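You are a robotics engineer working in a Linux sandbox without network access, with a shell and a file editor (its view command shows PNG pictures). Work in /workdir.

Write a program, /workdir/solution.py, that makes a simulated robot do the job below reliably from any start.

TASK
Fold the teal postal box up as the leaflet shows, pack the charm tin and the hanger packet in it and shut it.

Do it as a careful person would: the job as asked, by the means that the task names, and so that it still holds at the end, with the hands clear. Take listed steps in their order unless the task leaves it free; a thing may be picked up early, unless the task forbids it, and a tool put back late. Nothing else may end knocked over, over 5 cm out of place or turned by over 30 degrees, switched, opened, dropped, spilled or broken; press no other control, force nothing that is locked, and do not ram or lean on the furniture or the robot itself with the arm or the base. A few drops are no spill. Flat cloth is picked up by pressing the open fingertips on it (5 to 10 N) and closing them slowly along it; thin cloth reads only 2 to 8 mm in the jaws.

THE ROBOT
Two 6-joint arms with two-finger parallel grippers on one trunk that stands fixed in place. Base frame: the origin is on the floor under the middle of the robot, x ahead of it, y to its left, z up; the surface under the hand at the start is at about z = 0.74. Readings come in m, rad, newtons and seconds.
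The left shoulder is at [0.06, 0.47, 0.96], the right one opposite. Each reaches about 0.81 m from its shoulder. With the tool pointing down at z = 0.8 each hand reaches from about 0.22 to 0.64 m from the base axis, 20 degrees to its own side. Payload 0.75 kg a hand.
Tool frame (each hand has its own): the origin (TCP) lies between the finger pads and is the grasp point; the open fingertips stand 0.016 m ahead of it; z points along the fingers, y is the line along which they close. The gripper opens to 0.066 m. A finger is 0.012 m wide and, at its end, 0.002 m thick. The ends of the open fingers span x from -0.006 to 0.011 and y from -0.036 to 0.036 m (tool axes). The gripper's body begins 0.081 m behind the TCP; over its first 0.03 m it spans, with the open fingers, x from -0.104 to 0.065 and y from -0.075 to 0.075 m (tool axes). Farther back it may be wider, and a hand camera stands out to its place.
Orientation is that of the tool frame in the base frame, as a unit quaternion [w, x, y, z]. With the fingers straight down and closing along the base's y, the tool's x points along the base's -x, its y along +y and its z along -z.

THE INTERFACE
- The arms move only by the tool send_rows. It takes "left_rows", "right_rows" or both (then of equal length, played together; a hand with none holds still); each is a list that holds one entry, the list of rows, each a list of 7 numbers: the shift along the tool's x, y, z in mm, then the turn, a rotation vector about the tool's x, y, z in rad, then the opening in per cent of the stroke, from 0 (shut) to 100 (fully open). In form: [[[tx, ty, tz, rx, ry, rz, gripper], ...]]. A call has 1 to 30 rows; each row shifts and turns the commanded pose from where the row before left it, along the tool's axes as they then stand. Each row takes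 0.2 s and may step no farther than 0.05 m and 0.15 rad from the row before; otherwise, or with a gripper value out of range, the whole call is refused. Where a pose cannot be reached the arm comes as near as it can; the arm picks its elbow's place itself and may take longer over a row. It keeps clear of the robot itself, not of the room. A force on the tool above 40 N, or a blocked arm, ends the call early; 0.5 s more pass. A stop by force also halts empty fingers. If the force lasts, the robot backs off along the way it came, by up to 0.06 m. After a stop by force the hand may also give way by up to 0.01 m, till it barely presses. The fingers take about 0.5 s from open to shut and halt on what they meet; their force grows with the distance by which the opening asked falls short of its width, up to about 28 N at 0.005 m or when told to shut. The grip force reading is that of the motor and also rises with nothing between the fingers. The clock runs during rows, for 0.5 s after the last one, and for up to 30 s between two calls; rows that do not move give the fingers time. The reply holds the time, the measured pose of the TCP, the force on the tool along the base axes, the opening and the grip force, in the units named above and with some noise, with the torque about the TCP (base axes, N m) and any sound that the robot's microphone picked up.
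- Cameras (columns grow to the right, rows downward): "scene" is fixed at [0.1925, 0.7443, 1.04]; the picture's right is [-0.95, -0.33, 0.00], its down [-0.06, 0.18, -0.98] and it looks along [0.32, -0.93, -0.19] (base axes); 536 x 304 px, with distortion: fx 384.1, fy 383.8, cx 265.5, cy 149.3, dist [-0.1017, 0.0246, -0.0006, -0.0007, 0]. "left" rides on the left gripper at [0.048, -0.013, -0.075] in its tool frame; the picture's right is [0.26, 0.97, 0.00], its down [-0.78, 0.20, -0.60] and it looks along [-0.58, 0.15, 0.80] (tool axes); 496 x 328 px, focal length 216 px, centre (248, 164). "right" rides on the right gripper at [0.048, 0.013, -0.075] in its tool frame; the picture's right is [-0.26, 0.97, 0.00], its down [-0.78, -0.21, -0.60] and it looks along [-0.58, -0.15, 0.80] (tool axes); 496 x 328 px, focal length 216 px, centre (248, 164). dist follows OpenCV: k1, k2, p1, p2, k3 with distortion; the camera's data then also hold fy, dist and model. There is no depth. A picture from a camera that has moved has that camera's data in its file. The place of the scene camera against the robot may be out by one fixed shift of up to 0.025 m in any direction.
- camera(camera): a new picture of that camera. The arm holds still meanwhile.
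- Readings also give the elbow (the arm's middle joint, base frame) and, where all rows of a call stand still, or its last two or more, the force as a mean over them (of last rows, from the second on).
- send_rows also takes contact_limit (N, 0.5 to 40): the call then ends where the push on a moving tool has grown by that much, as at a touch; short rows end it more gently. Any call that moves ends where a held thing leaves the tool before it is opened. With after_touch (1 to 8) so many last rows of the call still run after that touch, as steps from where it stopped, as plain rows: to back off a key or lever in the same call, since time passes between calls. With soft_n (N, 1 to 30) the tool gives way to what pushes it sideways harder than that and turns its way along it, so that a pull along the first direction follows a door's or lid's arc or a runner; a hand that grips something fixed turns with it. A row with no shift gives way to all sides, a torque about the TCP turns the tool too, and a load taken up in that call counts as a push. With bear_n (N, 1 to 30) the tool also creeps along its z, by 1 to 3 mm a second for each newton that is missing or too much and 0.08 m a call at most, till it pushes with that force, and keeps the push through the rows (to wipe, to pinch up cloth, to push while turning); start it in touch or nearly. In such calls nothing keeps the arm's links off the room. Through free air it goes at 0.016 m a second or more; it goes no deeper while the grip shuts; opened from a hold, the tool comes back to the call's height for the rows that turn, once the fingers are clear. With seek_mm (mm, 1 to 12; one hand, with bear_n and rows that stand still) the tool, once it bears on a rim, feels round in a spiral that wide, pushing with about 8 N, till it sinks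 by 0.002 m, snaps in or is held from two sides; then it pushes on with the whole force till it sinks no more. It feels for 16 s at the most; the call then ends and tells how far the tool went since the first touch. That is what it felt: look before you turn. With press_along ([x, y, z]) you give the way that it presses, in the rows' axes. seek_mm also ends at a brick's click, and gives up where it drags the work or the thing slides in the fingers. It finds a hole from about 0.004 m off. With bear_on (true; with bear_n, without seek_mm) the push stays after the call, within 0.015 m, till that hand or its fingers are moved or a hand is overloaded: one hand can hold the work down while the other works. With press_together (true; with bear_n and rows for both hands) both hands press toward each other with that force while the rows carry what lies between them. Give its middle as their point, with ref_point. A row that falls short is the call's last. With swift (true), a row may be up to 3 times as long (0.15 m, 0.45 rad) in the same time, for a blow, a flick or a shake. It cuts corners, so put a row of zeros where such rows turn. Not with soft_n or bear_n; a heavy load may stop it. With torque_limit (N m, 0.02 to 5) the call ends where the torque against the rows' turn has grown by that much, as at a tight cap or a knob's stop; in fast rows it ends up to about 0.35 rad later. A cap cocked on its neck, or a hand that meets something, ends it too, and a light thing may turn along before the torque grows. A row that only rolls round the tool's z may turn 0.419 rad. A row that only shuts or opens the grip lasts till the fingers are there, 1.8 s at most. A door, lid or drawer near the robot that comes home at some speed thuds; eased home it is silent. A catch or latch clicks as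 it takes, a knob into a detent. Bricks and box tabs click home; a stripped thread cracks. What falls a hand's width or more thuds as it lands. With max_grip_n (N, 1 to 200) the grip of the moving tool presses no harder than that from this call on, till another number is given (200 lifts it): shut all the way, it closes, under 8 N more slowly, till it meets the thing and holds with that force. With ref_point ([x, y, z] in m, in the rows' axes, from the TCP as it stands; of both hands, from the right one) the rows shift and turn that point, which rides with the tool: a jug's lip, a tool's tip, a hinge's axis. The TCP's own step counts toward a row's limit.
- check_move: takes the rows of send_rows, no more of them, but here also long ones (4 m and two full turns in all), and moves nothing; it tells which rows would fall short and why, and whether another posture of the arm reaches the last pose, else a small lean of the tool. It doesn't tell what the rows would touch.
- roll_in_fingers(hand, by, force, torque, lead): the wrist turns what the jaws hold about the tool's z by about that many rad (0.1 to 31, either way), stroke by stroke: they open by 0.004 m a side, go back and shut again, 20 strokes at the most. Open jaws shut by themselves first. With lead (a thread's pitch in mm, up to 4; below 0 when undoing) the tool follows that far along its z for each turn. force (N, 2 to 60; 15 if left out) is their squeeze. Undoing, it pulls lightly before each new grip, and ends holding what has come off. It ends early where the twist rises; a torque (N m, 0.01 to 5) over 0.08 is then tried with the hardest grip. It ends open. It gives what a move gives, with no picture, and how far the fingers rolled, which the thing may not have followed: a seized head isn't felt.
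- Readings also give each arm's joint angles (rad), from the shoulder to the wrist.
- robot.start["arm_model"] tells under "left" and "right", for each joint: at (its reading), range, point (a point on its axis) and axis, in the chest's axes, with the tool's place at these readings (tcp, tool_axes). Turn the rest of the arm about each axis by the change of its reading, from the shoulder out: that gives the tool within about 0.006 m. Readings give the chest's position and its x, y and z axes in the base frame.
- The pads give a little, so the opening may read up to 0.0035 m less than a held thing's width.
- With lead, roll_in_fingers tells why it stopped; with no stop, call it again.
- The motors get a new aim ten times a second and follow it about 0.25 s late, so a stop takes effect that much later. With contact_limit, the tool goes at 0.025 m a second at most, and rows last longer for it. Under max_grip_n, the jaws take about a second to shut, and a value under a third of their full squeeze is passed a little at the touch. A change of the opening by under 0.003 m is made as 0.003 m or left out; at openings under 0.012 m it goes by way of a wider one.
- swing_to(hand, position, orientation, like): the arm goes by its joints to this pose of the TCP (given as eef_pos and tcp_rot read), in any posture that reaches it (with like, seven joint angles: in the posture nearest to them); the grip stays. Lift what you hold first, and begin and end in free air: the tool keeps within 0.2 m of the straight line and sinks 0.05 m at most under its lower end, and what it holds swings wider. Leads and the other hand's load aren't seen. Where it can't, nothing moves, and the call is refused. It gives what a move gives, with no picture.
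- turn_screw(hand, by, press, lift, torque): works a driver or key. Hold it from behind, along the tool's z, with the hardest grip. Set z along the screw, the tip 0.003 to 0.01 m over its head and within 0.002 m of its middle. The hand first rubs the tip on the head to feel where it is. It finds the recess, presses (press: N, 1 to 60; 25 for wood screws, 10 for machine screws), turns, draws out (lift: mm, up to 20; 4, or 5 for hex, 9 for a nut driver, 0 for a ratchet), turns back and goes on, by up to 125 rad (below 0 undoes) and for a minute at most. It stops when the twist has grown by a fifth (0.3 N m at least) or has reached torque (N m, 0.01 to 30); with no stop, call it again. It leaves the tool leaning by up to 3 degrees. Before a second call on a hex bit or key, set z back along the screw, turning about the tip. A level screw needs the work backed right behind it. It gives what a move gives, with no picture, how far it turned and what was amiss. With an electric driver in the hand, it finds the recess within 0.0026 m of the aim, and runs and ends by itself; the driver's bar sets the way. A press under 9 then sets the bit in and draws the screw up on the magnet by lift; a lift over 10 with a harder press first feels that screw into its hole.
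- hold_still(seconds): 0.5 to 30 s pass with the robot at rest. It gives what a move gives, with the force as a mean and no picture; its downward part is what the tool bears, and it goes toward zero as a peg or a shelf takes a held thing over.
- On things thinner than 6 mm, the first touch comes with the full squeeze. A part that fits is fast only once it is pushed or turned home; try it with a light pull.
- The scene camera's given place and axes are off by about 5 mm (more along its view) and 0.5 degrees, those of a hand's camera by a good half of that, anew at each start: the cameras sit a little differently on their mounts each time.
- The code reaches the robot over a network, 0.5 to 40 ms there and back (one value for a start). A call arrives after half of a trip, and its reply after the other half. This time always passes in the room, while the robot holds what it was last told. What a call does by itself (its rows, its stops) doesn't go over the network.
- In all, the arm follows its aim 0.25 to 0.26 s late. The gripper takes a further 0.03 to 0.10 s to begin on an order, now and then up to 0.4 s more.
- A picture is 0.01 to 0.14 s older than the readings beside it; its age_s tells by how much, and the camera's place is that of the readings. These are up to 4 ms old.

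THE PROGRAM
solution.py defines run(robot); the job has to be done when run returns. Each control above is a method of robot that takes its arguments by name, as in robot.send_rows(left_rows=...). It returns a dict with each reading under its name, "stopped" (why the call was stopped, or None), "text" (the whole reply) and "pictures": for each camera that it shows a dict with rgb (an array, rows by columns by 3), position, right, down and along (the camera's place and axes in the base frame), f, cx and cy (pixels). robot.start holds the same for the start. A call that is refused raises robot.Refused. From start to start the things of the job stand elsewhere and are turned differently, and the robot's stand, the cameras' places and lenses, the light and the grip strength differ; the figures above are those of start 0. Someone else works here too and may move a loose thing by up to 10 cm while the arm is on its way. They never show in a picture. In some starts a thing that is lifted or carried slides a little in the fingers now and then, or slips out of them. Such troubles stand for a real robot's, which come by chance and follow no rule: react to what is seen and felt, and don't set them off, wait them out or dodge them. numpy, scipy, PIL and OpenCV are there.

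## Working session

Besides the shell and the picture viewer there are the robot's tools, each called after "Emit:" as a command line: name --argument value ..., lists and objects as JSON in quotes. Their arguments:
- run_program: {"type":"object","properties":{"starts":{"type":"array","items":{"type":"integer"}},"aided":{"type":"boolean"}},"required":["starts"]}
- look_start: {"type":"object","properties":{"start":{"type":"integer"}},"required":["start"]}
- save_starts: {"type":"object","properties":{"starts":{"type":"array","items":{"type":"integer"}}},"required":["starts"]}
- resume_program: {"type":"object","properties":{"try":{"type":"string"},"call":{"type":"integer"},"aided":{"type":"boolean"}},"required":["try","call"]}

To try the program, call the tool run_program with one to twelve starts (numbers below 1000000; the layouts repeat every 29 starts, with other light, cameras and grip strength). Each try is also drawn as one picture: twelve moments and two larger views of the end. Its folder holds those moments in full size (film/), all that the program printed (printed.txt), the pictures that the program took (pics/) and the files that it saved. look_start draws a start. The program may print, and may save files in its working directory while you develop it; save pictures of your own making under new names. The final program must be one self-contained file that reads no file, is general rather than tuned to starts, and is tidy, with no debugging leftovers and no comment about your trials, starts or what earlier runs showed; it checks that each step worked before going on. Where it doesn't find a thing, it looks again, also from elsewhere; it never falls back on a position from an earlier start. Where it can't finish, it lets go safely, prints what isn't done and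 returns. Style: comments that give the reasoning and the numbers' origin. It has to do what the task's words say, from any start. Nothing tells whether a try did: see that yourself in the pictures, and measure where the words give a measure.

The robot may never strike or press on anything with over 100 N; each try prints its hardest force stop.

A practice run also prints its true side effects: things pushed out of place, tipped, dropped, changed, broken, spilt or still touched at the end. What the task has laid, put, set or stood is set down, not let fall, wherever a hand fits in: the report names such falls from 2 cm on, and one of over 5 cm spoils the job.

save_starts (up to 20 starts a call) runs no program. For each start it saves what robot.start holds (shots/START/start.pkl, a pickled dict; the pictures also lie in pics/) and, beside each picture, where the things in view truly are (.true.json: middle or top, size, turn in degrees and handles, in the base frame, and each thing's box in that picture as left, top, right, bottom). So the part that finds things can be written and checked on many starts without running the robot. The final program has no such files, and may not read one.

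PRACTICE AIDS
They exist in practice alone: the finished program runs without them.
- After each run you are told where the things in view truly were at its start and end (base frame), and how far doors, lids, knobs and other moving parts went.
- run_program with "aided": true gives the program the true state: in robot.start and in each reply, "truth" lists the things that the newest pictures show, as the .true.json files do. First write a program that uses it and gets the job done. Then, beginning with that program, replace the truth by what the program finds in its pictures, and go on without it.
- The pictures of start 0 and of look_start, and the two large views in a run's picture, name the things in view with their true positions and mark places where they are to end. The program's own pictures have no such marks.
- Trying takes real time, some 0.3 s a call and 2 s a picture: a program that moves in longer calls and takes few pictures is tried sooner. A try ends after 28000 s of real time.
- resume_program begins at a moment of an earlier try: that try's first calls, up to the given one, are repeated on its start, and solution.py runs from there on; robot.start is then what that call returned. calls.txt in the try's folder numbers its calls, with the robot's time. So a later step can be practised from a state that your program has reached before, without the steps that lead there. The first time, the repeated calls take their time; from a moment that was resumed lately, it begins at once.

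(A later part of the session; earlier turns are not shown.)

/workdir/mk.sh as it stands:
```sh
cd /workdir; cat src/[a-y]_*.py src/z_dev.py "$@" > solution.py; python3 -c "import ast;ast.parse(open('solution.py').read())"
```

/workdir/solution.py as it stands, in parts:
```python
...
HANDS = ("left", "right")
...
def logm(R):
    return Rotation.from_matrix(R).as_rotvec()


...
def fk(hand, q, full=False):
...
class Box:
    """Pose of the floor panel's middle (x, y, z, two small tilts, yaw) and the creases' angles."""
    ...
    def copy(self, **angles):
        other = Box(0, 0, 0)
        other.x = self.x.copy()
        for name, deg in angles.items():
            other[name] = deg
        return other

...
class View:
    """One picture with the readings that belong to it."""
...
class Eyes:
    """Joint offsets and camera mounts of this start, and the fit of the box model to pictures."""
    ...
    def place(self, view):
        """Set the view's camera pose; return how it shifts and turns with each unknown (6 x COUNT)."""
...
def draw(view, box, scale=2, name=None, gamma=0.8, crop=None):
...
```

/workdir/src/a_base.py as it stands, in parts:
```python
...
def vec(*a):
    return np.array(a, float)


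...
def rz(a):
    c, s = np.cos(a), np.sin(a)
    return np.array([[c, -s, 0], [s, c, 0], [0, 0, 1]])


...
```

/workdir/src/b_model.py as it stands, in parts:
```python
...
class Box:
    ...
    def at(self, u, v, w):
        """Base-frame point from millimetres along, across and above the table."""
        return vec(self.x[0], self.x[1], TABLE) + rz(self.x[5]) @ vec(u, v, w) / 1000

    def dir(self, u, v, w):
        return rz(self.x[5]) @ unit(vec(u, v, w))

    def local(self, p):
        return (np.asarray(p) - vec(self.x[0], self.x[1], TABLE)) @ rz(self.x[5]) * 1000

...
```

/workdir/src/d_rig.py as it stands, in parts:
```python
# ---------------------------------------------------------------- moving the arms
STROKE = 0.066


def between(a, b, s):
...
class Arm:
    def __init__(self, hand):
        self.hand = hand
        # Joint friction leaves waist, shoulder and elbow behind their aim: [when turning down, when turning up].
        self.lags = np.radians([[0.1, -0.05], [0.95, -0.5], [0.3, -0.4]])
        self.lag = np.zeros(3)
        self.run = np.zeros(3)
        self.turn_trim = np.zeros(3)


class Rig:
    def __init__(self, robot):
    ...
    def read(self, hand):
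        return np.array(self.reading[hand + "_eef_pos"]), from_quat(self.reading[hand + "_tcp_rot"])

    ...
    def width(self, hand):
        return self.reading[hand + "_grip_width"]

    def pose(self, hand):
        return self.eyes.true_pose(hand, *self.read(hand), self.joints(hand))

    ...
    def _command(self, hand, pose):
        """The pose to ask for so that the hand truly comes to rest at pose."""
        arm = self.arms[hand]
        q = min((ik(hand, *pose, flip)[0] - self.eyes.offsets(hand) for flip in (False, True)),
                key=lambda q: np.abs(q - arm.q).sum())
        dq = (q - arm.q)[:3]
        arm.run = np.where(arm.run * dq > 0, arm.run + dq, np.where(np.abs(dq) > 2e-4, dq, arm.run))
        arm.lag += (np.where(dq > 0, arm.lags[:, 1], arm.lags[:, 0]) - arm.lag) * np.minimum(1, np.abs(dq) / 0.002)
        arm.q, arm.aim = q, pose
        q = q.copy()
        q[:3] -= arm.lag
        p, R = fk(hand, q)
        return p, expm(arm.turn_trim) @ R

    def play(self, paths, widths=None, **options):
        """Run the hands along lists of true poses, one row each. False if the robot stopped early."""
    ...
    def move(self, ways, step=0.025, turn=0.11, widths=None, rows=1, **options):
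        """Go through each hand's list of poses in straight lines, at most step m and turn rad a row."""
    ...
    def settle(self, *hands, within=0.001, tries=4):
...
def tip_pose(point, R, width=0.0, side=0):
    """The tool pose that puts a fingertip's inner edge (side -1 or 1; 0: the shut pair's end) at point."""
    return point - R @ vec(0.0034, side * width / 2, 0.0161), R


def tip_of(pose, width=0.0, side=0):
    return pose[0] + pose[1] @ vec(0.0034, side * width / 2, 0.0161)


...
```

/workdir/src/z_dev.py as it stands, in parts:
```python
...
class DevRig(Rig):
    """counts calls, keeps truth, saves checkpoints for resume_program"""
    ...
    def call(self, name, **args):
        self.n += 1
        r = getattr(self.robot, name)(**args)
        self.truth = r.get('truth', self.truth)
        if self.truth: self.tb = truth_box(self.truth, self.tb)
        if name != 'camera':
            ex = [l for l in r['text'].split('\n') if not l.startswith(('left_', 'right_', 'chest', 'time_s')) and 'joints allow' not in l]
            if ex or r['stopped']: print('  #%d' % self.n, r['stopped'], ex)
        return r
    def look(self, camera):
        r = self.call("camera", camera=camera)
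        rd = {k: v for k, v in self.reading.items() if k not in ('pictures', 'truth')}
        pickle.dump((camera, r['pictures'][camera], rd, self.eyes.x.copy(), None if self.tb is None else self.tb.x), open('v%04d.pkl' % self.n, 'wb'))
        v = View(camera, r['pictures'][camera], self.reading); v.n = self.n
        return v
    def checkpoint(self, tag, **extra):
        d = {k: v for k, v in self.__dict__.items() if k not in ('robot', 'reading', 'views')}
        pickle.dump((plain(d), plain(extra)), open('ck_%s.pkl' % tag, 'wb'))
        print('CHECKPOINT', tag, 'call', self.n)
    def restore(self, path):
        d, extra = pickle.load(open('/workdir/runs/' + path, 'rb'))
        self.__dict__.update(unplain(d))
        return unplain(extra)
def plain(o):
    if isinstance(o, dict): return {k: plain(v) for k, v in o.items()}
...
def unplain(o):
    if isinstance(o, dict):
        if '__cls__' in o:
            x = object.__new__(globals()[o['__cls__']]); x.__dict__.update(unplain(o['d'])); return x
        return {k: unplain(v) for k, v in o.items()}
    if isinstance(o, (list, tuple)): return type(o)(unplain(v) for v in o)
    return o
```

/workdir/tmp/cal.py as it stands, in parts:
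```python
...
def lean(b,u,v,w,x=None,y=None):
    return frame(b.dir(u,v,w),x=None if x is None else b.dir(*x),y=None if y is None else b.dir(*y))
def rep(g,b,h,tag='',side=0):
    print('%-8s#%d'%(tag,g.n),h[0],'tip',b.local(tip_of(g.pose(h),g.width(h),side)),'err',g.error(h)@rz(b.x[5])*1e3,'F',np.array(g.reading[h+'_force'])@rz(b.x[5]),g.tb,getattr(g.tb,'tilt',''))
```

```bash
cd /workdir; grep -v '#' runs/009_start10/printed.txt | head -60; cat > tmp/fk.py <<'EOF'
import sys,pickle; sys.path.insert(0,'/workdir')
from solution import *
np.set_printoptions(precision=2)
log=pickle.load(open('/workdir/runs/009_start10/log.pkl','rb'))
for hand in HANDS:
    D=[];T=[]
    for h,cmd,rd,q,F,Tq in log:
        if h!=hand: continue
        p,R,ax,pts=fk(h,q,True)
        J=np.vstack([np.cross(ax,rd[0]-pts).T,ax.T])
        dq=np.linalg.solve(J,np.r_[cmd[0]-rd[0],logm(cmd[1]@rd[1].T)])
        D.append(dq);T.append(-J.T@np.r_[F,Tq])
    D=np.array(D);T=np.array(T)
    for j in range(6):
        k,c=np.polyfit(D[:,j],T[:,j],1)
        print(hand,j,'K %.1f c %.2f res %.3f range dq %.2f..%.2f deg'%(k,c,np.std(T[:,j]-k*D[:,j]-c),np.degrees(D[:,j].min()),np.degrees(D[:,j].max())))
    for d,t in zip(D[:24],T[:24]): print(np.degrees(d),t)
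EOF
python3 tmp/fk.py
```

```text
left 8 [-0.6 -1.1  9.6] [2.0, -2.8, 5.1]
left 3 [-0.7 -1.1  3.6] [1.2, -2.3, 4.7]
left 0 [-1.2 -0.3  1.3] [0.2, 0.1, 9.6]
left -2 [-1.1 -0.3  1.3] [-4.4, 5.4, 13.0]
left -4 [-1.1 -0.3  1.2] [-5.6, 7.1, 21.0]
left -6 [-1.  -0.3  1.2] [-10.1, 12.7, 26.1]
left 8 [1.2 1.4 8.5] [-2.7, 6.8, 5.5]
left 3 [1.6 1.  3.7] [-4.3, 7.8, 9.5]
left 0 [1.8 0.9 3.7] [-9.7, 11.8, 19.8]
left -2 [1.8 0.8 3.7] [-11.7, 10.1, 27.0]
left -4 [1.8 0.8 3.7] [-14.1, 14.5, 32.8]
left -6 [1.6 2.3 3.7] [-2.4, 1.6, 2.5]
left 8 [-1.8 -1.5  7.9] [-4.0, 4.1, 6.5]
left 3 [-1.5 -1.7  3.1] [-4.3, 4.8, 5.4]
left 0 [-1.3 -1.7  2.6] [-6.1, 9.2, 15.7]
left -2 [-1.1 -1.7  2.5] [-9.8, 13.3, 24.3]
left -4 [-1.  -1.8  2.5] [-11.8, 17.8, 31.4]
left -6 [-1.3 -1.6  2.5] [0.4, 1.9, 5.6]
left 8 [-1.1  2.   6.6] [-6.2, 5.7, 5.4]
left 3 [-1.3  0.5  4.2] [-5.8, 5.6, 10.3]
left 0 [-0.7  0.6  3.9] [-6.8, 7.3, 16.8]
left -2 [-0.6  0.6  4.1] [-8.8, 9.7, 20.6]
left -4 [-0.4  0.6  4.1] [-9.2, 12.5, 26.2]
left -6 [-0.5  0.6  4.1] [-12.0, 12.9, 30.5]
left 8 [-0.2  4.4 28.5] [5.0, -5.2, -4.9]
left 3 [-0.   4.7 28.6] [0.4, -1.3, 0.4]
left 0 [-0.6  4.9 27.7] [-1.6, 0.3, 1.6]
left -2 [-1.4  6.2 24.9] [-2.8, 2.9, 2.3]
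left -4 [-2.   7.  22.5] [-2.2, -0.1, 3.8]
left -6 [-2.5  8.6 20.3] [-3.5, 4.9, 4.1]
right 8 [-2.7 -0.4  4.1] [-3.6, -3.5, 3.6]
right 3 [-3.9 -1.4  0.9] [-4.7, -4.3, 7.4]
right 0 [-3.8 -1.3  0.8] [-6.6, -6.1, 13.5]
right -2 [-3.7 -1.3  0.7] [-8.6, -6.8, 16.8]
right -4 [-3.5 -1.3  0.6] [-4.2, -3.9, 23.5]
right -6 [-3.5 -1.3  0.6] [-12.5, -9.5, 26.8]
right 8 [-1.  -1.4  6.3] [-3.6, -3.5, 5.4]
right 3 [-0.3 -0.6  3.3] [-5.6, -5.3, 10.5]
right 0 [ 0.1 -0.5  3.2] [-13.8, -10.4, 22.9]
right -2 [ 0.2 -0.5  3.1] [-15.2, -10.9, 26.8]
right -4 [ 0.3 -0.4  3.1] [-18.7, -11.6, 30.6]
right -6 [ 0.3 -0.9  3.5] [0.2, 0.5, -0.2]
right 8 [-3.   1.5  7.2] [-8.3, -3.1, 5.2]
right 3 [-2.3  1.5  2.8] [-6.6, -3.0, 6.5]
right 0 [-1.9  1.6  1.8] [-10.9, -5.8, 13.1]
right -2 [-1.9  1.5  1.7] [-13.4, -7.8, 17.1]
right -4 [-1.7  1.6  1.7] [-11.4, -8.7, 22.0]
right -6 [-1.7  1.4  1.5] [-18.1, -12.2, 27.6]
right 8 [-1.9 -0.7  6.3] [-9.1, -5.0, 4.7]
right 3 [-1.5 -0.8  3.6] [-10.3, -6.5, 8.4]
right 0 [-1.1 -0.7  3.4] [-7.3, -6.2, 13.4]
right -2 [-0.8 -0.8  3. ] [-11.5, -7.5, 17.1]
right -4 [-0.7 -0.7  2.8] [-13.9, -9.9, 21.3]
right -6 [-0.5 -0.7  2.7] [-15.8, -11.8, 25.2]
right 8 [-0.9 -0.9  6.7] [-5.9, -4.1, 6.2]
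right 3 [-0.3 -1.1  3.9] [-11.4, -7.1, 13.6]
right 0 [ 0.6 -0.8  4.1] [-16.5, -12.0, 23.5]
right -2 [ 1.2 -0.6  4.1] [-19.4, -13.9, 28.8]
right -4 [ 1.7 -0.4  4.5] [-1.8, -2.6, 4.6]
right -6 [5.4 1.5 6. ] [2.6, -0.2, -0.3]
left 0 K 29.3 c -0.01 res 0.489 range dq -0.36..0.42 deg
left 1 K 212.7 c 0.47 res 1.160 range dq -1.17..1.79 deg
left 2 K 219.7 c -1.09 res 1.404 range dq -0.38..0.69 deg
left 3 K 27.2 c -0.01 res 0.198 range dq -1.17..1.81 deg
left 4 K 118.5 c -0.13 res 0.827 range dq -1.74..0.58 deg
left 5 K -2.3 c -0.03 res 0.076 range dq -1.79..1.43 deg
[-0.07  0.53 -0.21 -0.27 -0.32  0.07] [ 0.14 -0.56 -3.25 -0.15 -2.   -0.06]
[-0.07  0.61  0.63 -0.15 -0.45 -0.04] [-0.04  2.31  2.1  -0.01  0.33 -0.03]
[-0.06  0.44  0.69 -0.23 -0.41 -0.12] [-0.12  2.    1.64 -0.11  0.16 -0.07]
[-0.04  0.59  0.57 -0.23 -0.63  0.01] [ 0.12  3.41  1.47  0.11 -0.34 -0.03]
[-0.02  0.88  0.54 -0.23 -0.94  0.02] [ 0.02  3.4  -0.83  0.01 -1.62 -0.02]
[-0.02  1.16  0.49 -0.23 -1.22  0.02] [ 0.04  6.01 -0.32  0.08 -2.11  0.01]
[-0.01  1.45  0.45 -0.23 -1.52  0.03] [ 0.1   6.71 -2.29 -0.01 -3.36 -0.04]
[-0.1  -1.   -0.16  0.06  0.17 -0.1 ] [ 0.15 -3.   -1.73 -0.12  0.14 -0.06]
[ 0.04  0.4   0.68 -0.05 -0.28 -0.24] [ 0.07  1.87  1.91  0.29 -0.01 -0.1 ]
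[ 0.09  0.4   0.15 -0.6  -0.77  0.55] [ 1.03  0.5  -2.3  -0.41 -1.56 -0.1 ]
[ 0.1   0.39  0.22 -0.81 -0.87  0.78] [ 0.71  1.73 -2.21 -0.46 -1.56 -0.11]
[-0.02  0.84  0.17 -1.17 -1.31  1.43] [-0.16  4.4  -2.93 -0.66 -1.96 -0.01]
[-0.12  1.24 -0.2  -0.37 -1.23  0.7 ] [-0.88  6.82 -1.72 -0.47 -2.49  0.01]
[-0.17  1.58 -0.27 -0.64 -1.45  1.01] [-0.7   8.07 -2.78 -0.62 -3.07  0.06]
[-0.  0.  0.  0. -0. -0.] [-0.2   0.3  -0.76 -0.21 -0.46 -0.03]
[ 0.04 -0.93 -0.2   0.01  0.58  0.2 ] [-0.06 -2.77 -1.13 -0.2   0.61  0.06]
[-0.34  0.25 -0.03  0.76  0.05 -0.72] [-0.97  0.61 -2.2   0.4  -0.94  0.08]
[-0.31  0.38 -0.08  0.75 -0.34 -0.98] [-0.43  1.13 -1.46  0.29 -1.04  0.06]
[-0.36  0.42 -0.02  1.   -0.25 -1.41] [-0.35  0.54 -2.01  0.39 -0.94  0.04]
[-0.35  0.91 -0.16  1.45 -0.24 -1.56] [ 0.31  3.51 -2.    0.46 -0.93  0.06]
[-0.08  1.15 -0.16  1.76 -0.76 -1.76] [ 0.18  5.53 -2.94  0.69 -1.48  0.11]
[ 0.03  1.47 -0.29  1.81 -0.97 -1.79] [ 0.64  7.14 -3.73  0.84 -1.82  0.07]
[-0.  0.  0. -0.  0.  0.] [0.6  1.9  0.62 0.03 0.26 0.09]
[ 0.23 -1.02  0.33 -0.31  0.06  0.39] [ 0.74 -1.86  1.79 -0.31  1.41 -0.07]
right 0 K 89.4 c -0.03 res 0.505 range dq -0.36..0.32 deg
right 1 K 191.0 c 1.52 res 1.603 range dq -1.70..1.53 deg
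right 2 K 254.7 c -1.53 res 1.321 range dq -0.48..0.87 deg
right 3 K 7.1 c 0.14 res 0.254 range dq -1.26..2.74 deg
right 4 K 121.2 c 0.05 res 1.201 range dq -1.98..0.24 deg
right 5 K -0.4 c 0.01 res 0.059 range dq -2.64..1.06 deg
[ 0.01 -0.05 -0.08 -0.31 -0.71  0.34] [ 0.79 -0.28 -3.36  0.08 -2.34 -0.05]
[ 0.03 -0.06  0.49 -0.37 -0.27  0.22] [ 0.32  0.83 -1.01  0.08 -0.76 -0.  ]
[ 0.02  0.21  0.42 -0.28 -0.8   0.13] [ 0.41  1.6  -1.38  0.02 -1.66 -0.05]
[ 0.01  0.56  0.44 -0.28 -1.2   0.13] [ 0.57  3.82 -1.08  0.12 -2.15 -0.05]
[ 0.02  0.79  0.43 -0.28 -1.45  0.13] [ 0.25  4.96 -1.11  0.03 -2.46 -0.01]
[ 0.03  1.03  0.39 -0.28 -1.71  0.14] [ 0.27  8.72  2.18  0.36 -1.71  0.08]
[ 0.04  1.28  0.36 -0.28 -1.98  0.15] [ 0.13  8.24 -1.07  0.24 -3.59  0.1 ]
[ 0.02 -1.7   0.03 -0.3  -0.06  0.1 ] [-0.06 -3.34 -1.78 -0.11  0.13 -0.01]
[ 0.01 -1.39  0.86 -1.26 -0.41  0.67] [-0.64 -1.26  2.81  0.21  1.32 -0.07]
[-0.    0.23  0.11 -1.06 -0.63  0.55] [ 0.46  1.17 -1.08 -0.15 -0.98 -0.05]
[-0.03  0.48  0.07 -1.19 -0.66  1.03] [ 0.44  2.89 -1.01 -0.15 -1.09 -0.03]
[-0.17  0.88 -0.05 -0.95 -1.04  0.92] [-0.03  6.39 -2.18 -0.36 -1.84 -0.02]
[-0.32  1.13 -0.12 -0.76 -1.37  0.72] [-0.26  7.68 -2.   -0.32 -2.02  0.04]
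[-0.36  1.46 -0.21 -0.97 -1.51  1.06] [-0.94  8.66 -2.47 -0.42 -2.14  0.06]
[ 0. -0.  0.  0.  0. -0.] [ 0.02 -0.15  0.01  0.   -0.19 -0.  ]
[-0.27 -1.15  0.46  0.5   0.06 -0.38] [-0.65 -2.02  2.02  0.22  1.58  0.03]
[-0.29  0.36 -0.33  0.39  0.17 -0.55] [-1.1   0.01 -3.1   0.51 -1.56  0.08]
[-0.25  0.29 -0.26 -0.03 -0.56  0.02] [-1.19  0.22 -2.81  0.43 -1.88  0.09]
[-0.25  0.39 -0.23  0.07 -0.49 -0.12] [-0.82  1.03 -1.94  0.32 -1.63  0.09]
[-0.2   0.65 -0.2   0.26 -0.74 -0.26] [-0.71  3.03 -2.47  0.43 -2.06  0.09]
[-0.12  0.88 -0.18  0.46 -1.06 -0.49] [-0.61  4.07 -2.96  0.55 -2.53  0.08]
[-0.02  1.16 -0.32  0.21 -1.18 -0.14] [ 0.23  6.4  -1.42  0.31 -2.3   0.04]
[ 0.02  1.41 -0.29  0.61 -1.46 -0.59] [-0.26  7.19 -3.45  0.64 -3.61  0.1 ]
[-0.07 -1.54  0.87 -0.33 -0.46  0.24] [ 0.81 -1.4   2.08 -0.3   1.85 -0.06]
```

```bash
cd /workdir; grep -n -B1 -A12 'left 8 \[-0.2' runs/009_start10/printed.txt | cut -c1-400; sed -n 68,76p runs/009_start10/calls.txt | cut -c1-400; ls runs/009_start10/film
```

```text
44-  #70 None ['left hand out of reach, approached as far as the arm can: row 1 (row 1: joint 6 at its end (1 is at the shoulder); short by 0.017 m and 0.035 rad)', 'stops so far: 2, the hardest at 44 N']
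45:left 8 [-0.2  4.4 28.5] [5.0, -5.2, -4.9]
46-  #71 None ['left hand out of reach, approached as far as the arm can: row 1 (row 1: joint 6 at its end (1 is at the shoulder); short by 0.019 m and 0.017 rad)', 'stops so far: 2, the hardest at 44 N']
47-left 3 [-0.   4.7 28.6] [0.4, -1.3, 0.4]
48-  #72 None ['left hand out of reach, approached as far as the arm can: row 1 (row 1: joint 6 at its end (1 is at the shoulder); short by 0.019 m and 0.035 rad)', 'stops so far: 2, the hardest at 44 N']
49-left 0 [-0.6  4.9 27.7] [-1.6, 0.3, 1.6]
50-  #73 None ['left hand out of reach, approached as far as the arm can: row 1 (row 1: joint 6 at its end (1 is at the shoulder); short by 0.022 m and 0.017 rad)', 'stops so far: 2, the hardest at 44 N']
51-left -2 [-1.4  6.2 24.9] [-2.8, 2.9, 2.3]
52-  #74 None ['left hand out of reach, approached as far as the arm can: row 1 (row 1: joint 6 at its end (1 is at the shoulder); short by 0.021 m and 0.017 rad)', 'stops so far: 2, the hardest at 44 N']
53-left -4 [-2.   7.  22.5] [-2.2, -0.1, 3.8]
54-  #75 None ['left hand out of reach, approached as far as the arm can: row 1 (row 1: joint 6 at its end (1 is at the shoulder); short by 0.021 m and 0.035 rad)', 'stops so far: 2, the hardest at 44 N']
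55-left -6 [-2.5  8.6 20.3] [-3.5, 4.9, 4.1]
56-  #76 None ['left hand out of reach, approached as far as the arm can: row 1 (row 1: joint 6 at its end (1 is at the shoulder); short by 0.01 m and 0.087 rad)', 'stops so far: 2, the hardest at 44 N']
57-  #77 None ["left hand out of reach, approached as far as the arm can: row 1 (row 1: the arm can't take that pose from this posture; short by 0.016 m and 0.087 rad)", 'stops so far: 2, the hardest at 44 N']
68 90.0 s send_rows
69 92.3 s send_rows
70 93.1 s send_rows
71 94.0 s send_rows
72 94.7 s send_rows
73 95.4 s send_rows
74 96.1 s send_rows
75 96.8 s send_rows
76 97.5 s send_rows
00_0s.png
01_14s.png
02_29s.png
03_44s.png
04_55s.png
05_65s.png
06_84s.png
07_95s.png
08_107s.png
09_119s.png
10_135s.png
11_146s.png
```

View /workdir/runs/009_start10/film.png

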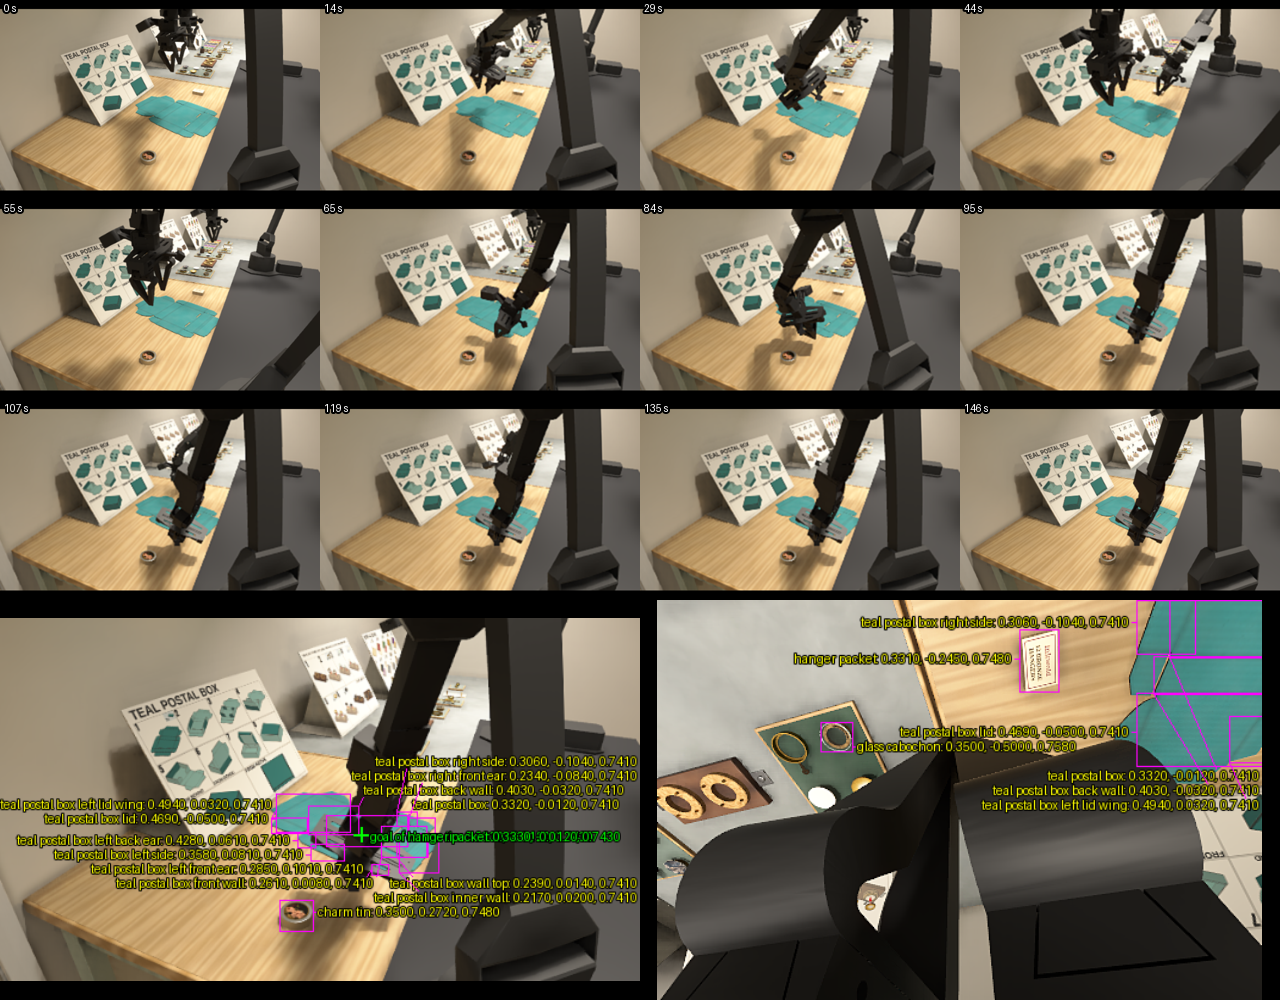

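```bash
cd /workdir; python3 - <<'EOF'
import re
s=open('src/d_rig.py').read()
s=s.replace('''        self.turn_trim = np.zeros(3)

''','''        self.turn_trim = np.zeros(3)
        self.push = np.zeros(3)

''')
s=s.replace('''        q[:3] -= arm.lag
''','''        q[:3] -= arm.lag
        if arm.push.any():
            p, R, axes, points = fk(hand, q, True)
            q += np.cross(axes, p + R[:, 2] * 0.016 - points) @ arm.push / STIFFNESS
''')
s=s.replace('STROKE = 0.066\n','STROKE = 0.066\nSTIFFNESS = vec(100, 320, 240, 25, 130, 25)\n')
open('src/d_rig.py','w').write(s)
s=open('src/z_dev.py').read()
s=s.replace("and 'joints allow' not in l]","and 'joints allow' not in l and 'stops so far' not in l]")
s=s.replace("print('  #%d' % self.n, r['stopped'], ex)","print('  #%d' % self.n, [e[:150] for e in ex])")
s=s.replace("        return unplain(extra)\n","        for a in self.arms.values():\n            for k, v in Arm(a.hand).__dict__.items(): a.__dict__.setdefault(k, v)\n        return unplain(extra)\n")
open('src/z_dev.py','w').write(s)
EOF
cat > tmp/e.py <<'EOF'
def touch(g,b,h,u,v,R,width=0,side=0,z0=8):
    g.move({h:tip_pose(b.at(u,v,z0),R,width,side)},step=0.006);g.settle(h,tries=2)
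    z=z0;last=None
    while z>-4:
        z-=1.5
        g.move({h:tip_pose(b.at(u,v,z),R,width,side)})
        now=b.local(tip_of(g.pose(h),g.width(h),side))[2]
        if last is not None and last-now<0.4 and now-z>1.0: break
        last=now
    return now
def run(robot):
    g=DevRig(robot)
    b=g.restore('008_start10/ck_cal.pkl')['b']
    RL=lean(b,0.6,0,-1,x=(0,-1,0)); RR=lean(b,-0.5,0,-1,x=(0,-1,0))
    side=1 if (RR[:,1]@b.dir(1,0,0))>0 else -1
    g.move({'left':tip_pose(b.at(-20,0,40),RL),'right':tip_pose(b.at(123,0,30),RR,0.066,side)},widths={'left':0,'right':0.066})
    zl=touch(g,b,'left',-20,0,RL,z0=10);rep(g,b,'left','touch')
    for f in (3,6,9):
        g.arms['left'].push=-Z*f
        g.move({'left':tip_pose(b.at(-20,0,zl),RL)},rows=3);rep(g,b,'left','push')
    zr=touch(g,b,'right',123,0,RR,0.066,side);rep(g,b,'right','touch',side)
    g.checkpoint('down',b=b,zl=zl,zr=zr)
    for u in [123,120,118,116,114,112,110]:
        g.move({'right':tip_pose(b.at(u,0,zr+0.3),RR,0.066,side)});rep(g,b,'right','in',side)
    g.look('right')
    for z in [2,4,6,9,12,16,20]:
        g.move({'right':tip_pose(b.at(110-z/4,0,zr+z),RR,0.066,side)});g.look('right');rep(g,b,'right','up',side)
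    g.look('scene');g.look('left');rep(g,b,'left')
EOF
sh mk.sh tmp/cal.py tmp/e.py
```

```text
(no output)
```

Emit:
resume_program --try "008_start10" --call 36 --aided true

```text
start 10: the program ran to its end; ended at 84 s after 42 calls; force stops 0; side effects: postal box is still touched; picture: runs/010_start10/film.png
truly, at the start (base frame, m): teal postal box middle [0.332, -0.012, 0.741], turned -106.0 degrees; charm tin middle [0.35, 0.272, 0.748], turned -37.0 degrees; teal postal box inside top [0.333, -0.012, 0.743], turned -106.0 degrees; hanger packet middle [0.331, -0.245, 0.748], turned -1.0 degrees; teal postal box left side middle [0.358, 0.081, 0.741], turned to 0.0 degrees (shut 90.0, open 0.0); teal postal box left front ear middle [0.285, 0.101, 0.741], turned to -0.0 degrees (shut 90.0, open 0.0); teal postal box right back ear middle [0.376, -0.124, 0.741], turned to 0.0 degrees (shut 90.0, open 0.0); teal postal box left back ear middle [0.428, 0.061, 0.741], turned to 0.0 degrees (shut 90.0, open 0.0); teal postal box right lid wing middle [0.448, -0.133, 0.741], turned to 0.0 degrees (shut 90.0, open 0.0); teal postal box front wall middle [0.261, 0.008, 0.741], turned to -0.0 degrees (shut 90.0, open 0.0); teal postal box right side middle [0.306, -0.104, 0.741], turned to 0.0 degrees (shut 90.0, open 0.0); teal postal box wall top middle [0.239, 0.014, 0.741], turned to -0.0 degrees (shut 90.0, open 0.0); teal postal box inner wall middle [0.217, 0.02, 0.741], turned to 0.0 degrees (shut 90.0, open 0.0); teal postal box back wall middle [0.403, -0.032, 0.741], turned to -0.0 degrees (shut 90.0, open 0.0); teal postal box lid middle [0.469, -0.05, 0.741], turned to -0.0 degrees (shut 90.0, open 0.0); teal postal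 box left lid wing middle [0.494, 0.032, 0.741], turned to 0.0 degrees (shut 90.0, open 0.0)
truly, at the end (base frame, m): teal postal box middle [0.332, -0.01, 0.741], turned -106.0 degrees; charm tin middle [0.35, 0.272, 0.748], turned -37.0 degrees; teal postal box inside top [0.334, -0.01, 0.743], turned -106.0 degrees; hanger packet middle [0.331, -0.245, 0.748], turned -1.0 degrees; teal postal box right side middle [0.306, -0.103, 0.742], turned to 0.9 degrees (shut 90.0, open 0.0); teal postal box left side middle [0.358, 0.083, 0.742], turned to 0.0 degrees (shut 90.0, open 0.0); teal postal box back wall middle [0.403, -0.03, 0.741], turned to 0.0 degrees (shut 90.0, open 0.0); teal postal box right back ear middle [0.376, -0.122, 0.742], turned to 0.0 degrees (shut 90.0, open 0.0); teal postal box front wall middle [0.261, 0.01, 0.742], turned to 0.0 degrees (shut 90.0, open 0.0); teal postal box right front ear middle [0.234, -0.082, 0.742], turned to 0.0 degrees (shut 90.0, open 0.0); teal postal box left back ear middle [0.428, 0.063, 0.742], turned to 0.0 degrees (shut 90.0, open 0.0); teal postal box left front ear middle [0.286, 0.103, 0.742], turned to 0.0 degrees (shut 90.0, open 0.0); teal postal box wall top middle [0.239, 0.016, 0.742], turned to -0.0 degrees (shut 90.0, open 0.0); teal postal box inner wall middle [0.217, 0.022, 0.742], turned to -0.0 degrees (shut 90.0, open 0.0); teal postal box lid middle [0.469, -0.048, 0.741], turned to -0.0 degrees (shut 90.0, open 0.0); teal postal box right lid wing middle [0.448, -0.132, 0.742], turned to 0.0 degrees (shut 90.0, open 0.0)
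truly, parts that move: teal postal box left side turns from 90 (shut) to 0 (open) degrees: 0 at the start, 0 to 0 on the way, 0 at the end; teal postal box left front ear turns from 90 (shut) to 0 (open) degrees: -0 at the start, -0 to -0 on the way, 0 at the end; teal postal box right back ear turns from 90 (shut) to 0 (open) degrees: 0 at the start, 0 to 0 on the way, 0 at the end; teal postal box left back ear turns from 90 (shut) to 0 (open) degrees: 0 at the start, 0 to 0 on the way, 0 at the end; teal postal box right lid wing turns from 90 (shut) to 0 (open) degrees: 0 at the start, 0 to 0 on the way, 0 at the end; teal postal box front wall turns from 90 (shut) to 0 (open) degrees: -0 at the start, -0 to -0 on the way, 0 at the end; teal postal box right side turns from 90 (shut) to 0 (open) degrees: 0 at the start, 0 to 2.7 on the way, 0.9 at the end; teal postal box wall top turns from 90 (shut) to 0 (open) degrees: -0 at the start, -0 to -0 on the way, -0 at the end
touch   #44 l tip [-20.4   0.5   5.1] err [-0.4  0.5  1.1] F [-6.6 -8.9  5.7] (0.3320 -0.0120 -106.0)  0
push    #45 l tip [-20.3   0.7   5.1] err [-0.2  0.7  0. ] F [-0.8 -0.8 -0.8] (0.3320 -0.0120 -106.0)  0
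push    #46 l tip [-20.4   0.7   5.1] err [-0.3  0.7  0. ] F [4.5 6.4 0.6] (0.3320 -0.0120 -106.0)  0
push    #47 l tip [-21.    0.4   5. ] err [-0.8  0.3 -0. ] F [4.1 7.2 2.3] (0.3320 -0.0110 -106.0)  0
touch   #54 r tip [124.3  -1.    1.8] err [ 1.  -0.8  1.1] F [ 5.4 -1.3  9.7] (0.3310 -0.0110 -106.0)  0
CHECKPOINT down call 54
in      #55 r tip [123.6   0.3   2. ] err [ 0.4  0.3 -0.2] F [-7.5  3.1 -7.8] (0.3310 -0.0110 -106.0)  0
in      #56 r tip [121.6   0.3   1.4] err [ 1.7  0.4 -0.6] F [ 7.7 -2.5  7.1] (0.3310 -0.0110 -106.0)  0
in      #57 r tip [118.9   1.2   1.7] err [ 0.8  1.4 -0.4] F [10.8 -4.2  7. ] (0.3310 -0.0110 -106.0)  0
in      #58 r tip [117.9   1.7   1.6] err [ 1.8  1.7 -0.5] F [10.7 -5.1  6.7] (0.3310 -0.0110 -106.0)  0
in      #59 r tip [116.    1.9   1.5] err [ 1.8  1.9 -0.7] F [10.9 -3.7  5.5] (0.3310 -0.0110 -106.0)  0
in      #60 r tip [113.9   2.5   1.6] err [ 1.8  2.4 -0.5] F [12.3 -3.6  7.5] (0.3310 -0.0110 -106.0)  0
in      #61 r tip [113.4   2.6   1.6] err [ 3.2  2.6 -0.6] F [14.8 -4.7  9.6] (0.3320 -0.0100 -106.0)  0
up      #64 r tip [113.4   2.6   2.1] err [ 3.6  2.6 -1.9] F [ 2.6  0.1 -6.3] (0.3320 -0.0100 -106.0)  0
up      #66 r tip [113.3   2.7   3. ] err [ 4.   2.9 -3. ] F [ 1.1  0.4 -9.5] (0.3320 -0.0100 -106.0) sideR=2 0
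up      #68 r tip [113.1   2.9   3.6] err [ 4.2  3.  -4.5] F [ 3.  -0.7 -9.9] (0.3320 -0.0100 -106.0) sideR=3 0
up      #70 r tip [109.1   2.3   9.5] err [ 1.2  2.3 -1.4] F [ 0.1 -0.9 -8.9] (0.3320 -0.0100 -106.0)  0
up      #72 r tip [107.7   2.   12.9] err [ 0.6  2.  -1. ] F [ 0.7 -1.4 -7.2] (0.3320 -0.0100 -106.0)  0
up      #74 r tip [106.7   1.9  17.5] err [ 0.6  1.9 -0.4] F [ 0.6 -1.3 -9.2] (0.3320 -0.0100 -106.0)  0
up      #76 r tip [105.6   2.4  21.3] err [ 0.6  2.4 -0.5] F [ 0.8 -0.7 -7.9] (0.3320 -0.0100 -106.0)  0
        #78 l tip [-22.4   0.4   5.1] err [-2.2  0.3  0.1] F [2.9 3.3 3.5] (0.3320 -0.0100 -106.0)  0
```

```bash
cd /workdir; cat >> tmp/cal.py <<'EOF'
def touch(g,b,h,u,v,R,width=0,side=0,z0=8):
    g.move({h:tip_pose(b.at(u,v,z0),R,width,side)},step=0.006);g.settle(h,tries=2)
    z=z0;last=None
    while z>-4:
        z-=1.5
        g.move({h:tip_pose(b.at(u,v,z),R,width,side)})
        now=b.local(tip_of(g.pose(h),g.width(h),side))[2]
        if last is not None and last-now<0.4 and now-z>1.0: break
        last=now
    return now
EOF
cat > tmp/e.py <<'EOF'
def run(robot):
    g=DevRig(robot)
    e=g.restore('010_start10/ck_down.pkl');b,zl,zr=e['b'],e['zl'],e['zr']
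    RL=lean(b,0.6,0,-1,x=(0,-1,0)); RR=lean(b,-0.5,0,-1,x=(0,-1,0))
    side=1 if (RR[:,1]@b.dir(1,0,0))>0 else -1
    L,Rr=g.arms['left'],g.arms['right']
    L.push=-Z*14+b.dir(1,0,0)*2
    g.move({'left':tip_pose(b.at(-20,0,zl),RL)},rows=2)
    def P(th,r=39,dz=0): return tip_pose(b.at(75.5+r*np.cos(np.radians(th)),0,zr+dz+r*np.sin(np.radians(th))),RR,0.066,side)
    g.move({'right':P(0,45,0.3)});g.move({'right':P(0,39,0.3)},rows=3);rep(g,b,'right','in',side)
    Rr.push=b.dir(-1,0,0)*7;L.push=-Z*14+b.dir(1,0,0)*5
    g.move({'right':P(0,39,0.3),'left':L.aim},rows=2);g.look('right');rep(g,b,'right','load',side);rep(g,b,'left')
    for th in [3,6,10,15,20,30,40,50]:
        a=np.radians(th)
        Rr.push=b.dir(-np.cos(a),0,-np.sin(a))*7+b.dir(-np.sin(a),0,np.cos(a))*1.5
        g.move({'right':P(th)},step=0.004);g.look('right');rep(g,b,'right','up%d'%th,side)
    rep(g,b,'left')
    Rr.push=0*Z;L.push=-Z*14
    g.move({'right':P(50,55),'left':L.aim},rows=2);g.look('right');rep(g,b,'right','free',side)
    g.call('hold_still',seconds=5);g.look('right');rep(g,b,'right','wait',side)
    g.look('scene');g.look('left');rep(g,b,'left')
    g.checkpoint('up',**e)
EOF
sh mk.sh tmp/cal.py tmp/e.py
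```

```text
(no output)
```

Emit:
resume_program --try "010_start10" --call 54 --aided true

```text
start 10: the program ran to its end; ended at 90 s after 27 calls; force stops 0; side effects: postal box is still touched; picture: runs/011_start10/film.png
truly, at the start (base frame, m): teal postal box middle [0.332, -0.012, 0.741], turned -106.0 degrees; charm tin middle [0.35, 0.272, 0.748], turned -37.0 degrees; teal postal box inside top [0.333, -0.012, 0.743], turned -106.0 degrees; hanger packet middle [0.331, -0.245, 0.748], turned -1.0 degrees; teal postal box left side middle [0.358, 0.081, 0.741], turned to 0.0 degrees (shut 90.0, open 0.0); teal postal box left front ear middle [0.285, 0.101, 0.741], turned to -0.0 degrees (shut 90.0, open 0.0); teal postal box right back ear middle [0.376, -0.124, 0.741], turned to 0.0 degrees (shut 90.0, open 0.0); teal postal box left back ear middle [0.428, 0.061, 0.741], turned to 0.0 degrees (shut 90.0, open 0.0); teal postal box right lid wing middle [0.448, -0.133, 0.741], turned to 0.0 degrees (shut 90.0, open 0.0); teal postal box front wall middle [0.261, 0.008, 0.741], turned to -0.0 degrees (shut 90.0, open 0.0); teal postal box right side middle [0.306, -0.104, 0.741], turned to 0.0 degrees (shut 90.0, open 0.0); teal postal box wall top middle [0.239, 0.014, 0.741], turned to -0.0 degrees (shut 90.0, open 0.0); teal postal box inner wall middle [0.217, 0.02, 0.741], turned to 0.0 degrees (shut 90.0, open 0.0); teal postal box back wall middle [0.403, -0.032, 0.741], turned to -0.0 degrees (shut 90.0, open 0.0); teal postal box lid middle [0.469, -0.05, 0.741], turned to -0.0 degrees (shut 90.0, open 0.0); teal postal box left lid wing middle [0.494, 0.032, 0.741], turned to 0.0 degrees (shut 90.0, open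 0.0)
truly, at the end (base frame, m): teal postal box middle [0.331, -0.01, 0.741], turned -105.0 degrees; charm tin middle [0.35, 0.272, 0.748], turned -37.0 degrees; teal postal box inside top [0.333, -0.01, 0.743], turned -105.0 degrees; hanger packet middle [0.331, -0.245, 0.748], turned -1.0 degrees; teal postal box left side middle [0.357, 0.083, 0.742], turned to 0.0 degrees (shut 90.0, open 0.0); teal postal box right side middle [0.306, -0.103, 0.742], turned to 1.1 degrees (shut 90.0, open 0.0); teal postal box back wall middle [0.402, -0.03, 0.741], turned to 0.0 degrees (shut 90.0, open 0.0); teal postal box front wall middle [0.26, 0.01, 0.742], turned to 0.0 degrees (shut 90.0, open 0.0); teal postal box left back ear middle [0.427, 0.063, 0.742], turned to 0.0 degrees (shut 90.0, open 0.0); teal postal box right back ear middle [0.376, -0.122, 0.742], turned to 0.0 degrees (shut 90.0, open 0.0); teal postal box left front ear middle [0.285, 0.102, 0.742], turned to 0.0 degrees (shut 90.0, open 0.0); teal postal box wall top middle [0.238, 0.016, 0.742], turned to -0.0 degrees (shut 90.0, open 0.0); teal postal box right front ear middle [0.233, -0.082, 0.742], turned to 0.0 degrees (shut 90.0, open 0.0); teal postal box inner wall middle [0.216, 0.022, 0.742], turned to -0.0 degrees (shut 90.0, open 0.0); teal postal box lid middle [0.468, -0.048, 0.742], turned to 0.0 degrees (shut 90.0, open 0.0); teal postal box left lid wing middle [0.493, 0.034, 0.742], turned to 0.0 degrees (shut 90.0, open 0.0)
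truly, parts that move: teal postal box left side turns from 90 (shut) to 0 (open) degrees: 0 at the start, 0 to 0 on the way, 0 at the end; teal postal box left front ear turns from 90 (shut) to 0 (open) degrees: -0 at the start, -0 to -0 on the way, 0 at the end; teal postal box right back ear turns from 90 (shut) to 0 (open) degrees: 0 at the start, 0 to 0 on the way, 0 at the end; teal postal box left back ear turns from 90 (shut) to 0 (open) degrees: 0 at the start, 0 to 0 on the way, 0 at the end; teal postal box right lid wing turns from 90 (shut) to 0 (open) degrees: 0 at the start, 0 to 0 on the way, -0 at the end; teal postal box front wall turns from 90 (shut) to 0 (open) degrees: -0 at the start, -0 to -0 on the way, 0 at the end; teal postal box right side turns from 90 (shut) to 0 (open) degrees: 0 at the start, 0 to 1.7 on the way, 1.1 at the end; teal postal box wall top turns from 90 (shut) to 0 (open) degrees: -0 at the start, -0 to -0 on the way, -0 at the end
in      #57 r tip [116.    1.9   1.6] err [ 1.6  1.9 -0.4] F [10.3 -4.6  7. ] (0.3310 -0.0110 -106.0)  0
load    #59 r tip [113.3   1.4   2.7] err [-1.2  1.5  0.6] F [15.3 -3.7  4.5] (0.3310 -0.0100 -106.0)  0
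        #59 l tip [-21.8  -0.5   4.9] err [-1.6 -0.5 -0.1] F [-0.7  6.9  8.5] (0.3310 -0.0100 -106.0)  0
up3     #61 r tip [113.2   2.3   3.4] err [-1.3  2.3 -0.3] F [ 2.8 -0.1 -7.6] (0.3310 -0.0100 -106.0) sideR=2 0
up6     #63 r tip [109.3   2.    8.6] err [-4.6  2.1  3. ] F [-2.1  0.5 -7.4] (0.3310 -0.0100 -105.0)  0
up10    #65 r tip [105.4   0.5  13.6] err [-7.9  0.4  5.6] F [-0.9 -1.3 -7.9] (0.3310 -0.0100 -105.0)  0
up15    #67 r tip [104.9   0.4  16.1] err [-7.6  0.3  4.7] F [ 0.2 -0.1 -7.4] (0.3310 -0.0100 -105.0)  0
up20    #69 r tip [105.    0.4  18.6] err [-6.5  0.3  4. ] F [ 0.6 -0.2 -7.7] (0.3310 -0.0100 -105.0)  0
up30    #71 r tip [103.7  -0.7  23.6] err [-5.2 -0.8  2.7] F [ 0.  -1.1 -7.5] (0.3310 -0.0100 -105.0)  0
up40    #73 r tip [102.5  -0.3  27.2] err [-2.7 -0.4  0.5] F [ 1.6 -0.5 -8.9] (0.3310 -0.0100 -105.0)  0
up50    #75 r tip [99.2 -1.  30.2] err [-1.2 -1.1 -1.3] F [ 0.7 -0.4 -9.1] (0.3310 -0.0100 -105.0)  0
        #75 l tip [-21.9  -0.4   5. ] err [-1.8 -0.5 -0. ] F [-2.8  0.7  7.6] (0.3310 -0.0100 -105.0)  0
free    #77 r tip [109.6   1.   44.8] err [-1.3  0.8  0.9] F [-10.5   3.9  -7.5] (0.3310 -0.0100 -105.0)  0
wait    #79 r tip [109.6   1.   44.8] err [-1.3  0.8  0.9] F [-10.5   3.9  -7.5] (0.3310 -0.0100 -105.0)  0
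        #81 l tip [-21.9  -0.5   5. ] err [-1.7 -0.6 -0. ] F [ 0.6 -1.7  7.2] (0.3310 -0.0100 -105.0)  0
CHECKPOINT up call 81
```

```bash
cd /workdir; cat > tmp/vv.py <<'EOF'
"""vv.py run n1 n2 ... [-c cols] [-s scale] [-crop x0 y0 x1 y1] [-m] [-g gamma]: montage of saved views (with -m the model drawn)"""
import sys,pickle; sys.path.insert(0,'/workdir')
from solution import *
import glob
a=sys.argv[1:]
def opt(k,n,d):
    if k in a:
        i=a.index(k);v=[float(x) for x in a[i+1:i+1+n]];del a[i:i+1+n];return v if n!=1 else v[0]
    return d
cols=int(opt('-c',1,2));sc=opt('-s',1,1.3);crop=opt('-crop',4,None);m=opt('-m',0,None) is not None;gm=opt('-g',1,0.7)
d=glob.glob('/workdir/runs/%03d_*'%int(a[0]))[0] if a[0].isdigit() else '/workdir/runs/'+a[0]
ims=[]
for n in a[1:]:
    cam,pic,rd,ex,tb=pickle.load(open(d+'/v%04d.pkl'%int(n),'rb'))[:5]
    v=View(cam,pic,rd);E=Eyes();E.x=ex;E.place(v);b=None
    if m and tb is not None: b=Box(0,0,0);b.x=tb
    im=draw(v,b,sc,gamma=gm)
    if crop: im=im[int(crop[1]*sc):int(crop[3]*sc),int(crop[0]*sc):int(crop[2]*sc)].copy()
    cv2.putText(im,n+cam[0],(3,14),0,0.5,(0,255,255),1);ims.append(im)
H=max(i.shape[0] for i in ims);W=max(i.shape[1] for i in ims)
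out=np.zeros((H*((len(ims)+cols-1)//cols),W*min(cols,len(ims)),3),'u1')
for k,i in enumerate(ims): out[k//cols*H:,k%cols*W:][:i.shape[0],:i.shape[1]]=i
cv2.imwrite('/workdir/tmp/m.png',out)
EOF
python3 tmp/vv.py 11 59 61 63 81 -s 1.3 -g 0.6
```

```text
(no output)
```

View /workdir/tmp/m.png

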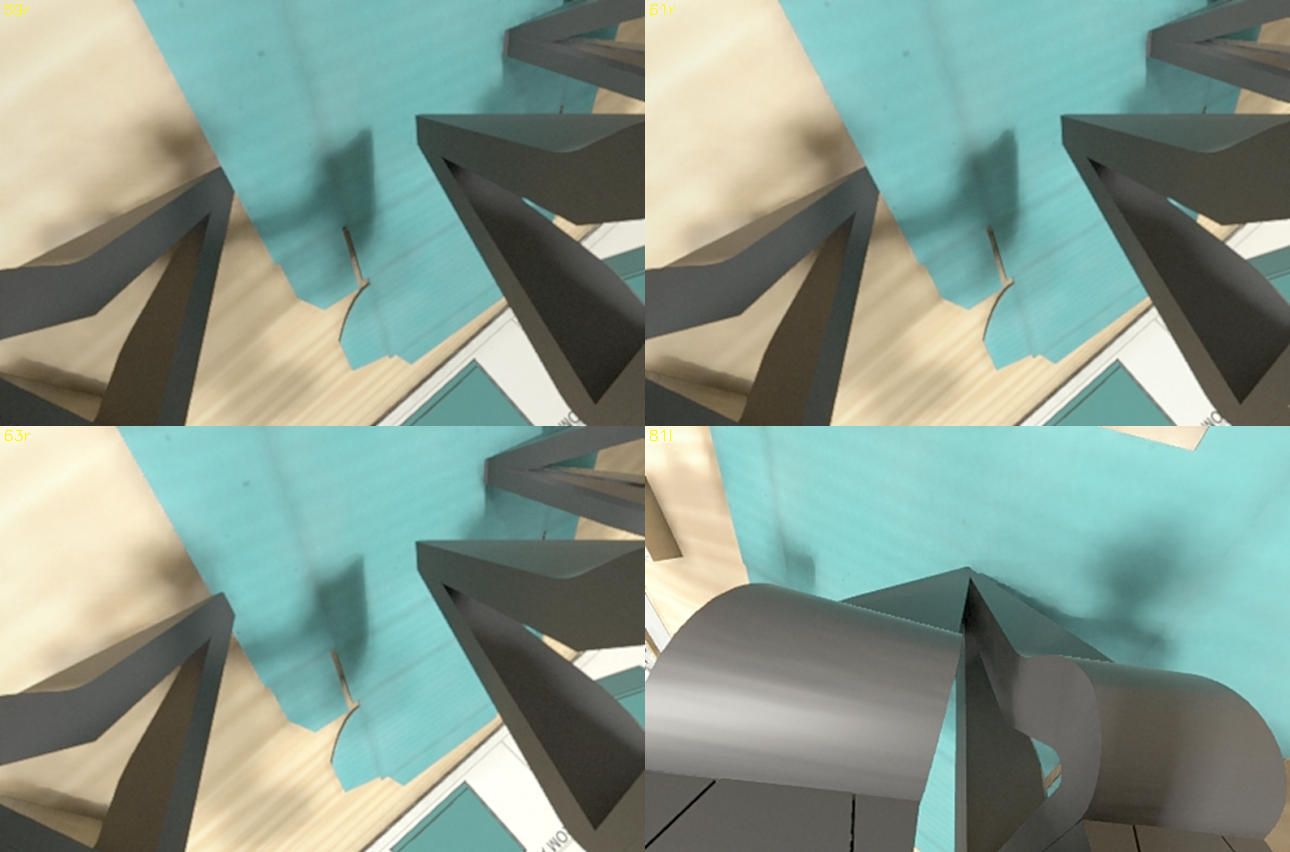

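```bash
cd /workdir; cat > tmp/e.py <<'EOF'
def run(robot):
    g=DevRig(robot)
    b=g.restore('008_start10/ck_cal.pkl')['b']
    L,Rr=g.arms['left'],g.arms['right']
    RL=lean(b,0.75,0,-1,x=(0,-1,0))
    g.move({'left':tip_pose(b.at(-45,0,40),RL)},widths={'left':0})
    zl=touch(g,b,'left',-45,0,RL,z0=11)
    L.push=-Z*15+b.dir(1,0,0)*3
    g.move({'left':tip_pose(b.at(-45,0,zl),RL)},rows=3);rep(g,b,'left','push')
    g.checkpoint('hold',b=b,zl=zl)
    for deg in (4,12):
        RR=lean(b,-np.tan(np.radians(deg)),0,-1,x=(0,-1,0))
        side=1 if (RR[:,1]@b.dir(1,0,0))>0 else -1
        Rr.push=0*Z
        g.move({'right':tip_pose(b.at(123,0,40),RR,0.066,side)},widths={'right':0.066})
        zr=touch(g,b,'right',123,0,RR,0.066,side);rep(g,b,'right','touch',side)
        P=lambda u,z:tip_pose(b.at(u,0,zr+z),RR,0.066,side)
        def say(tag):
            g.look('right');print(deg,tag,'#%d'%g.n,b.local(tip_of(g.pose('right'),g.width('right'),side)),np.array(g.reading['right_force'])@rz(b.x[5]),'side %.1f'%g.tb['sideR'],b.local(g.tb.x[:3]),g.tb.tilt)
        for u in (118,114,110,106):
            g.move({'right':P(u,0)},step=0.003);say('in')
        for z in (1,2,3,4,6,8,11,14):
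            g.move({'right':P(106-z/3,z)});say('up')
        g.move({'right':P(125,14)});say('off')
EOF
sh mk.sh tmp/cal.py tmp/e.py
```

```text
(no output)
```

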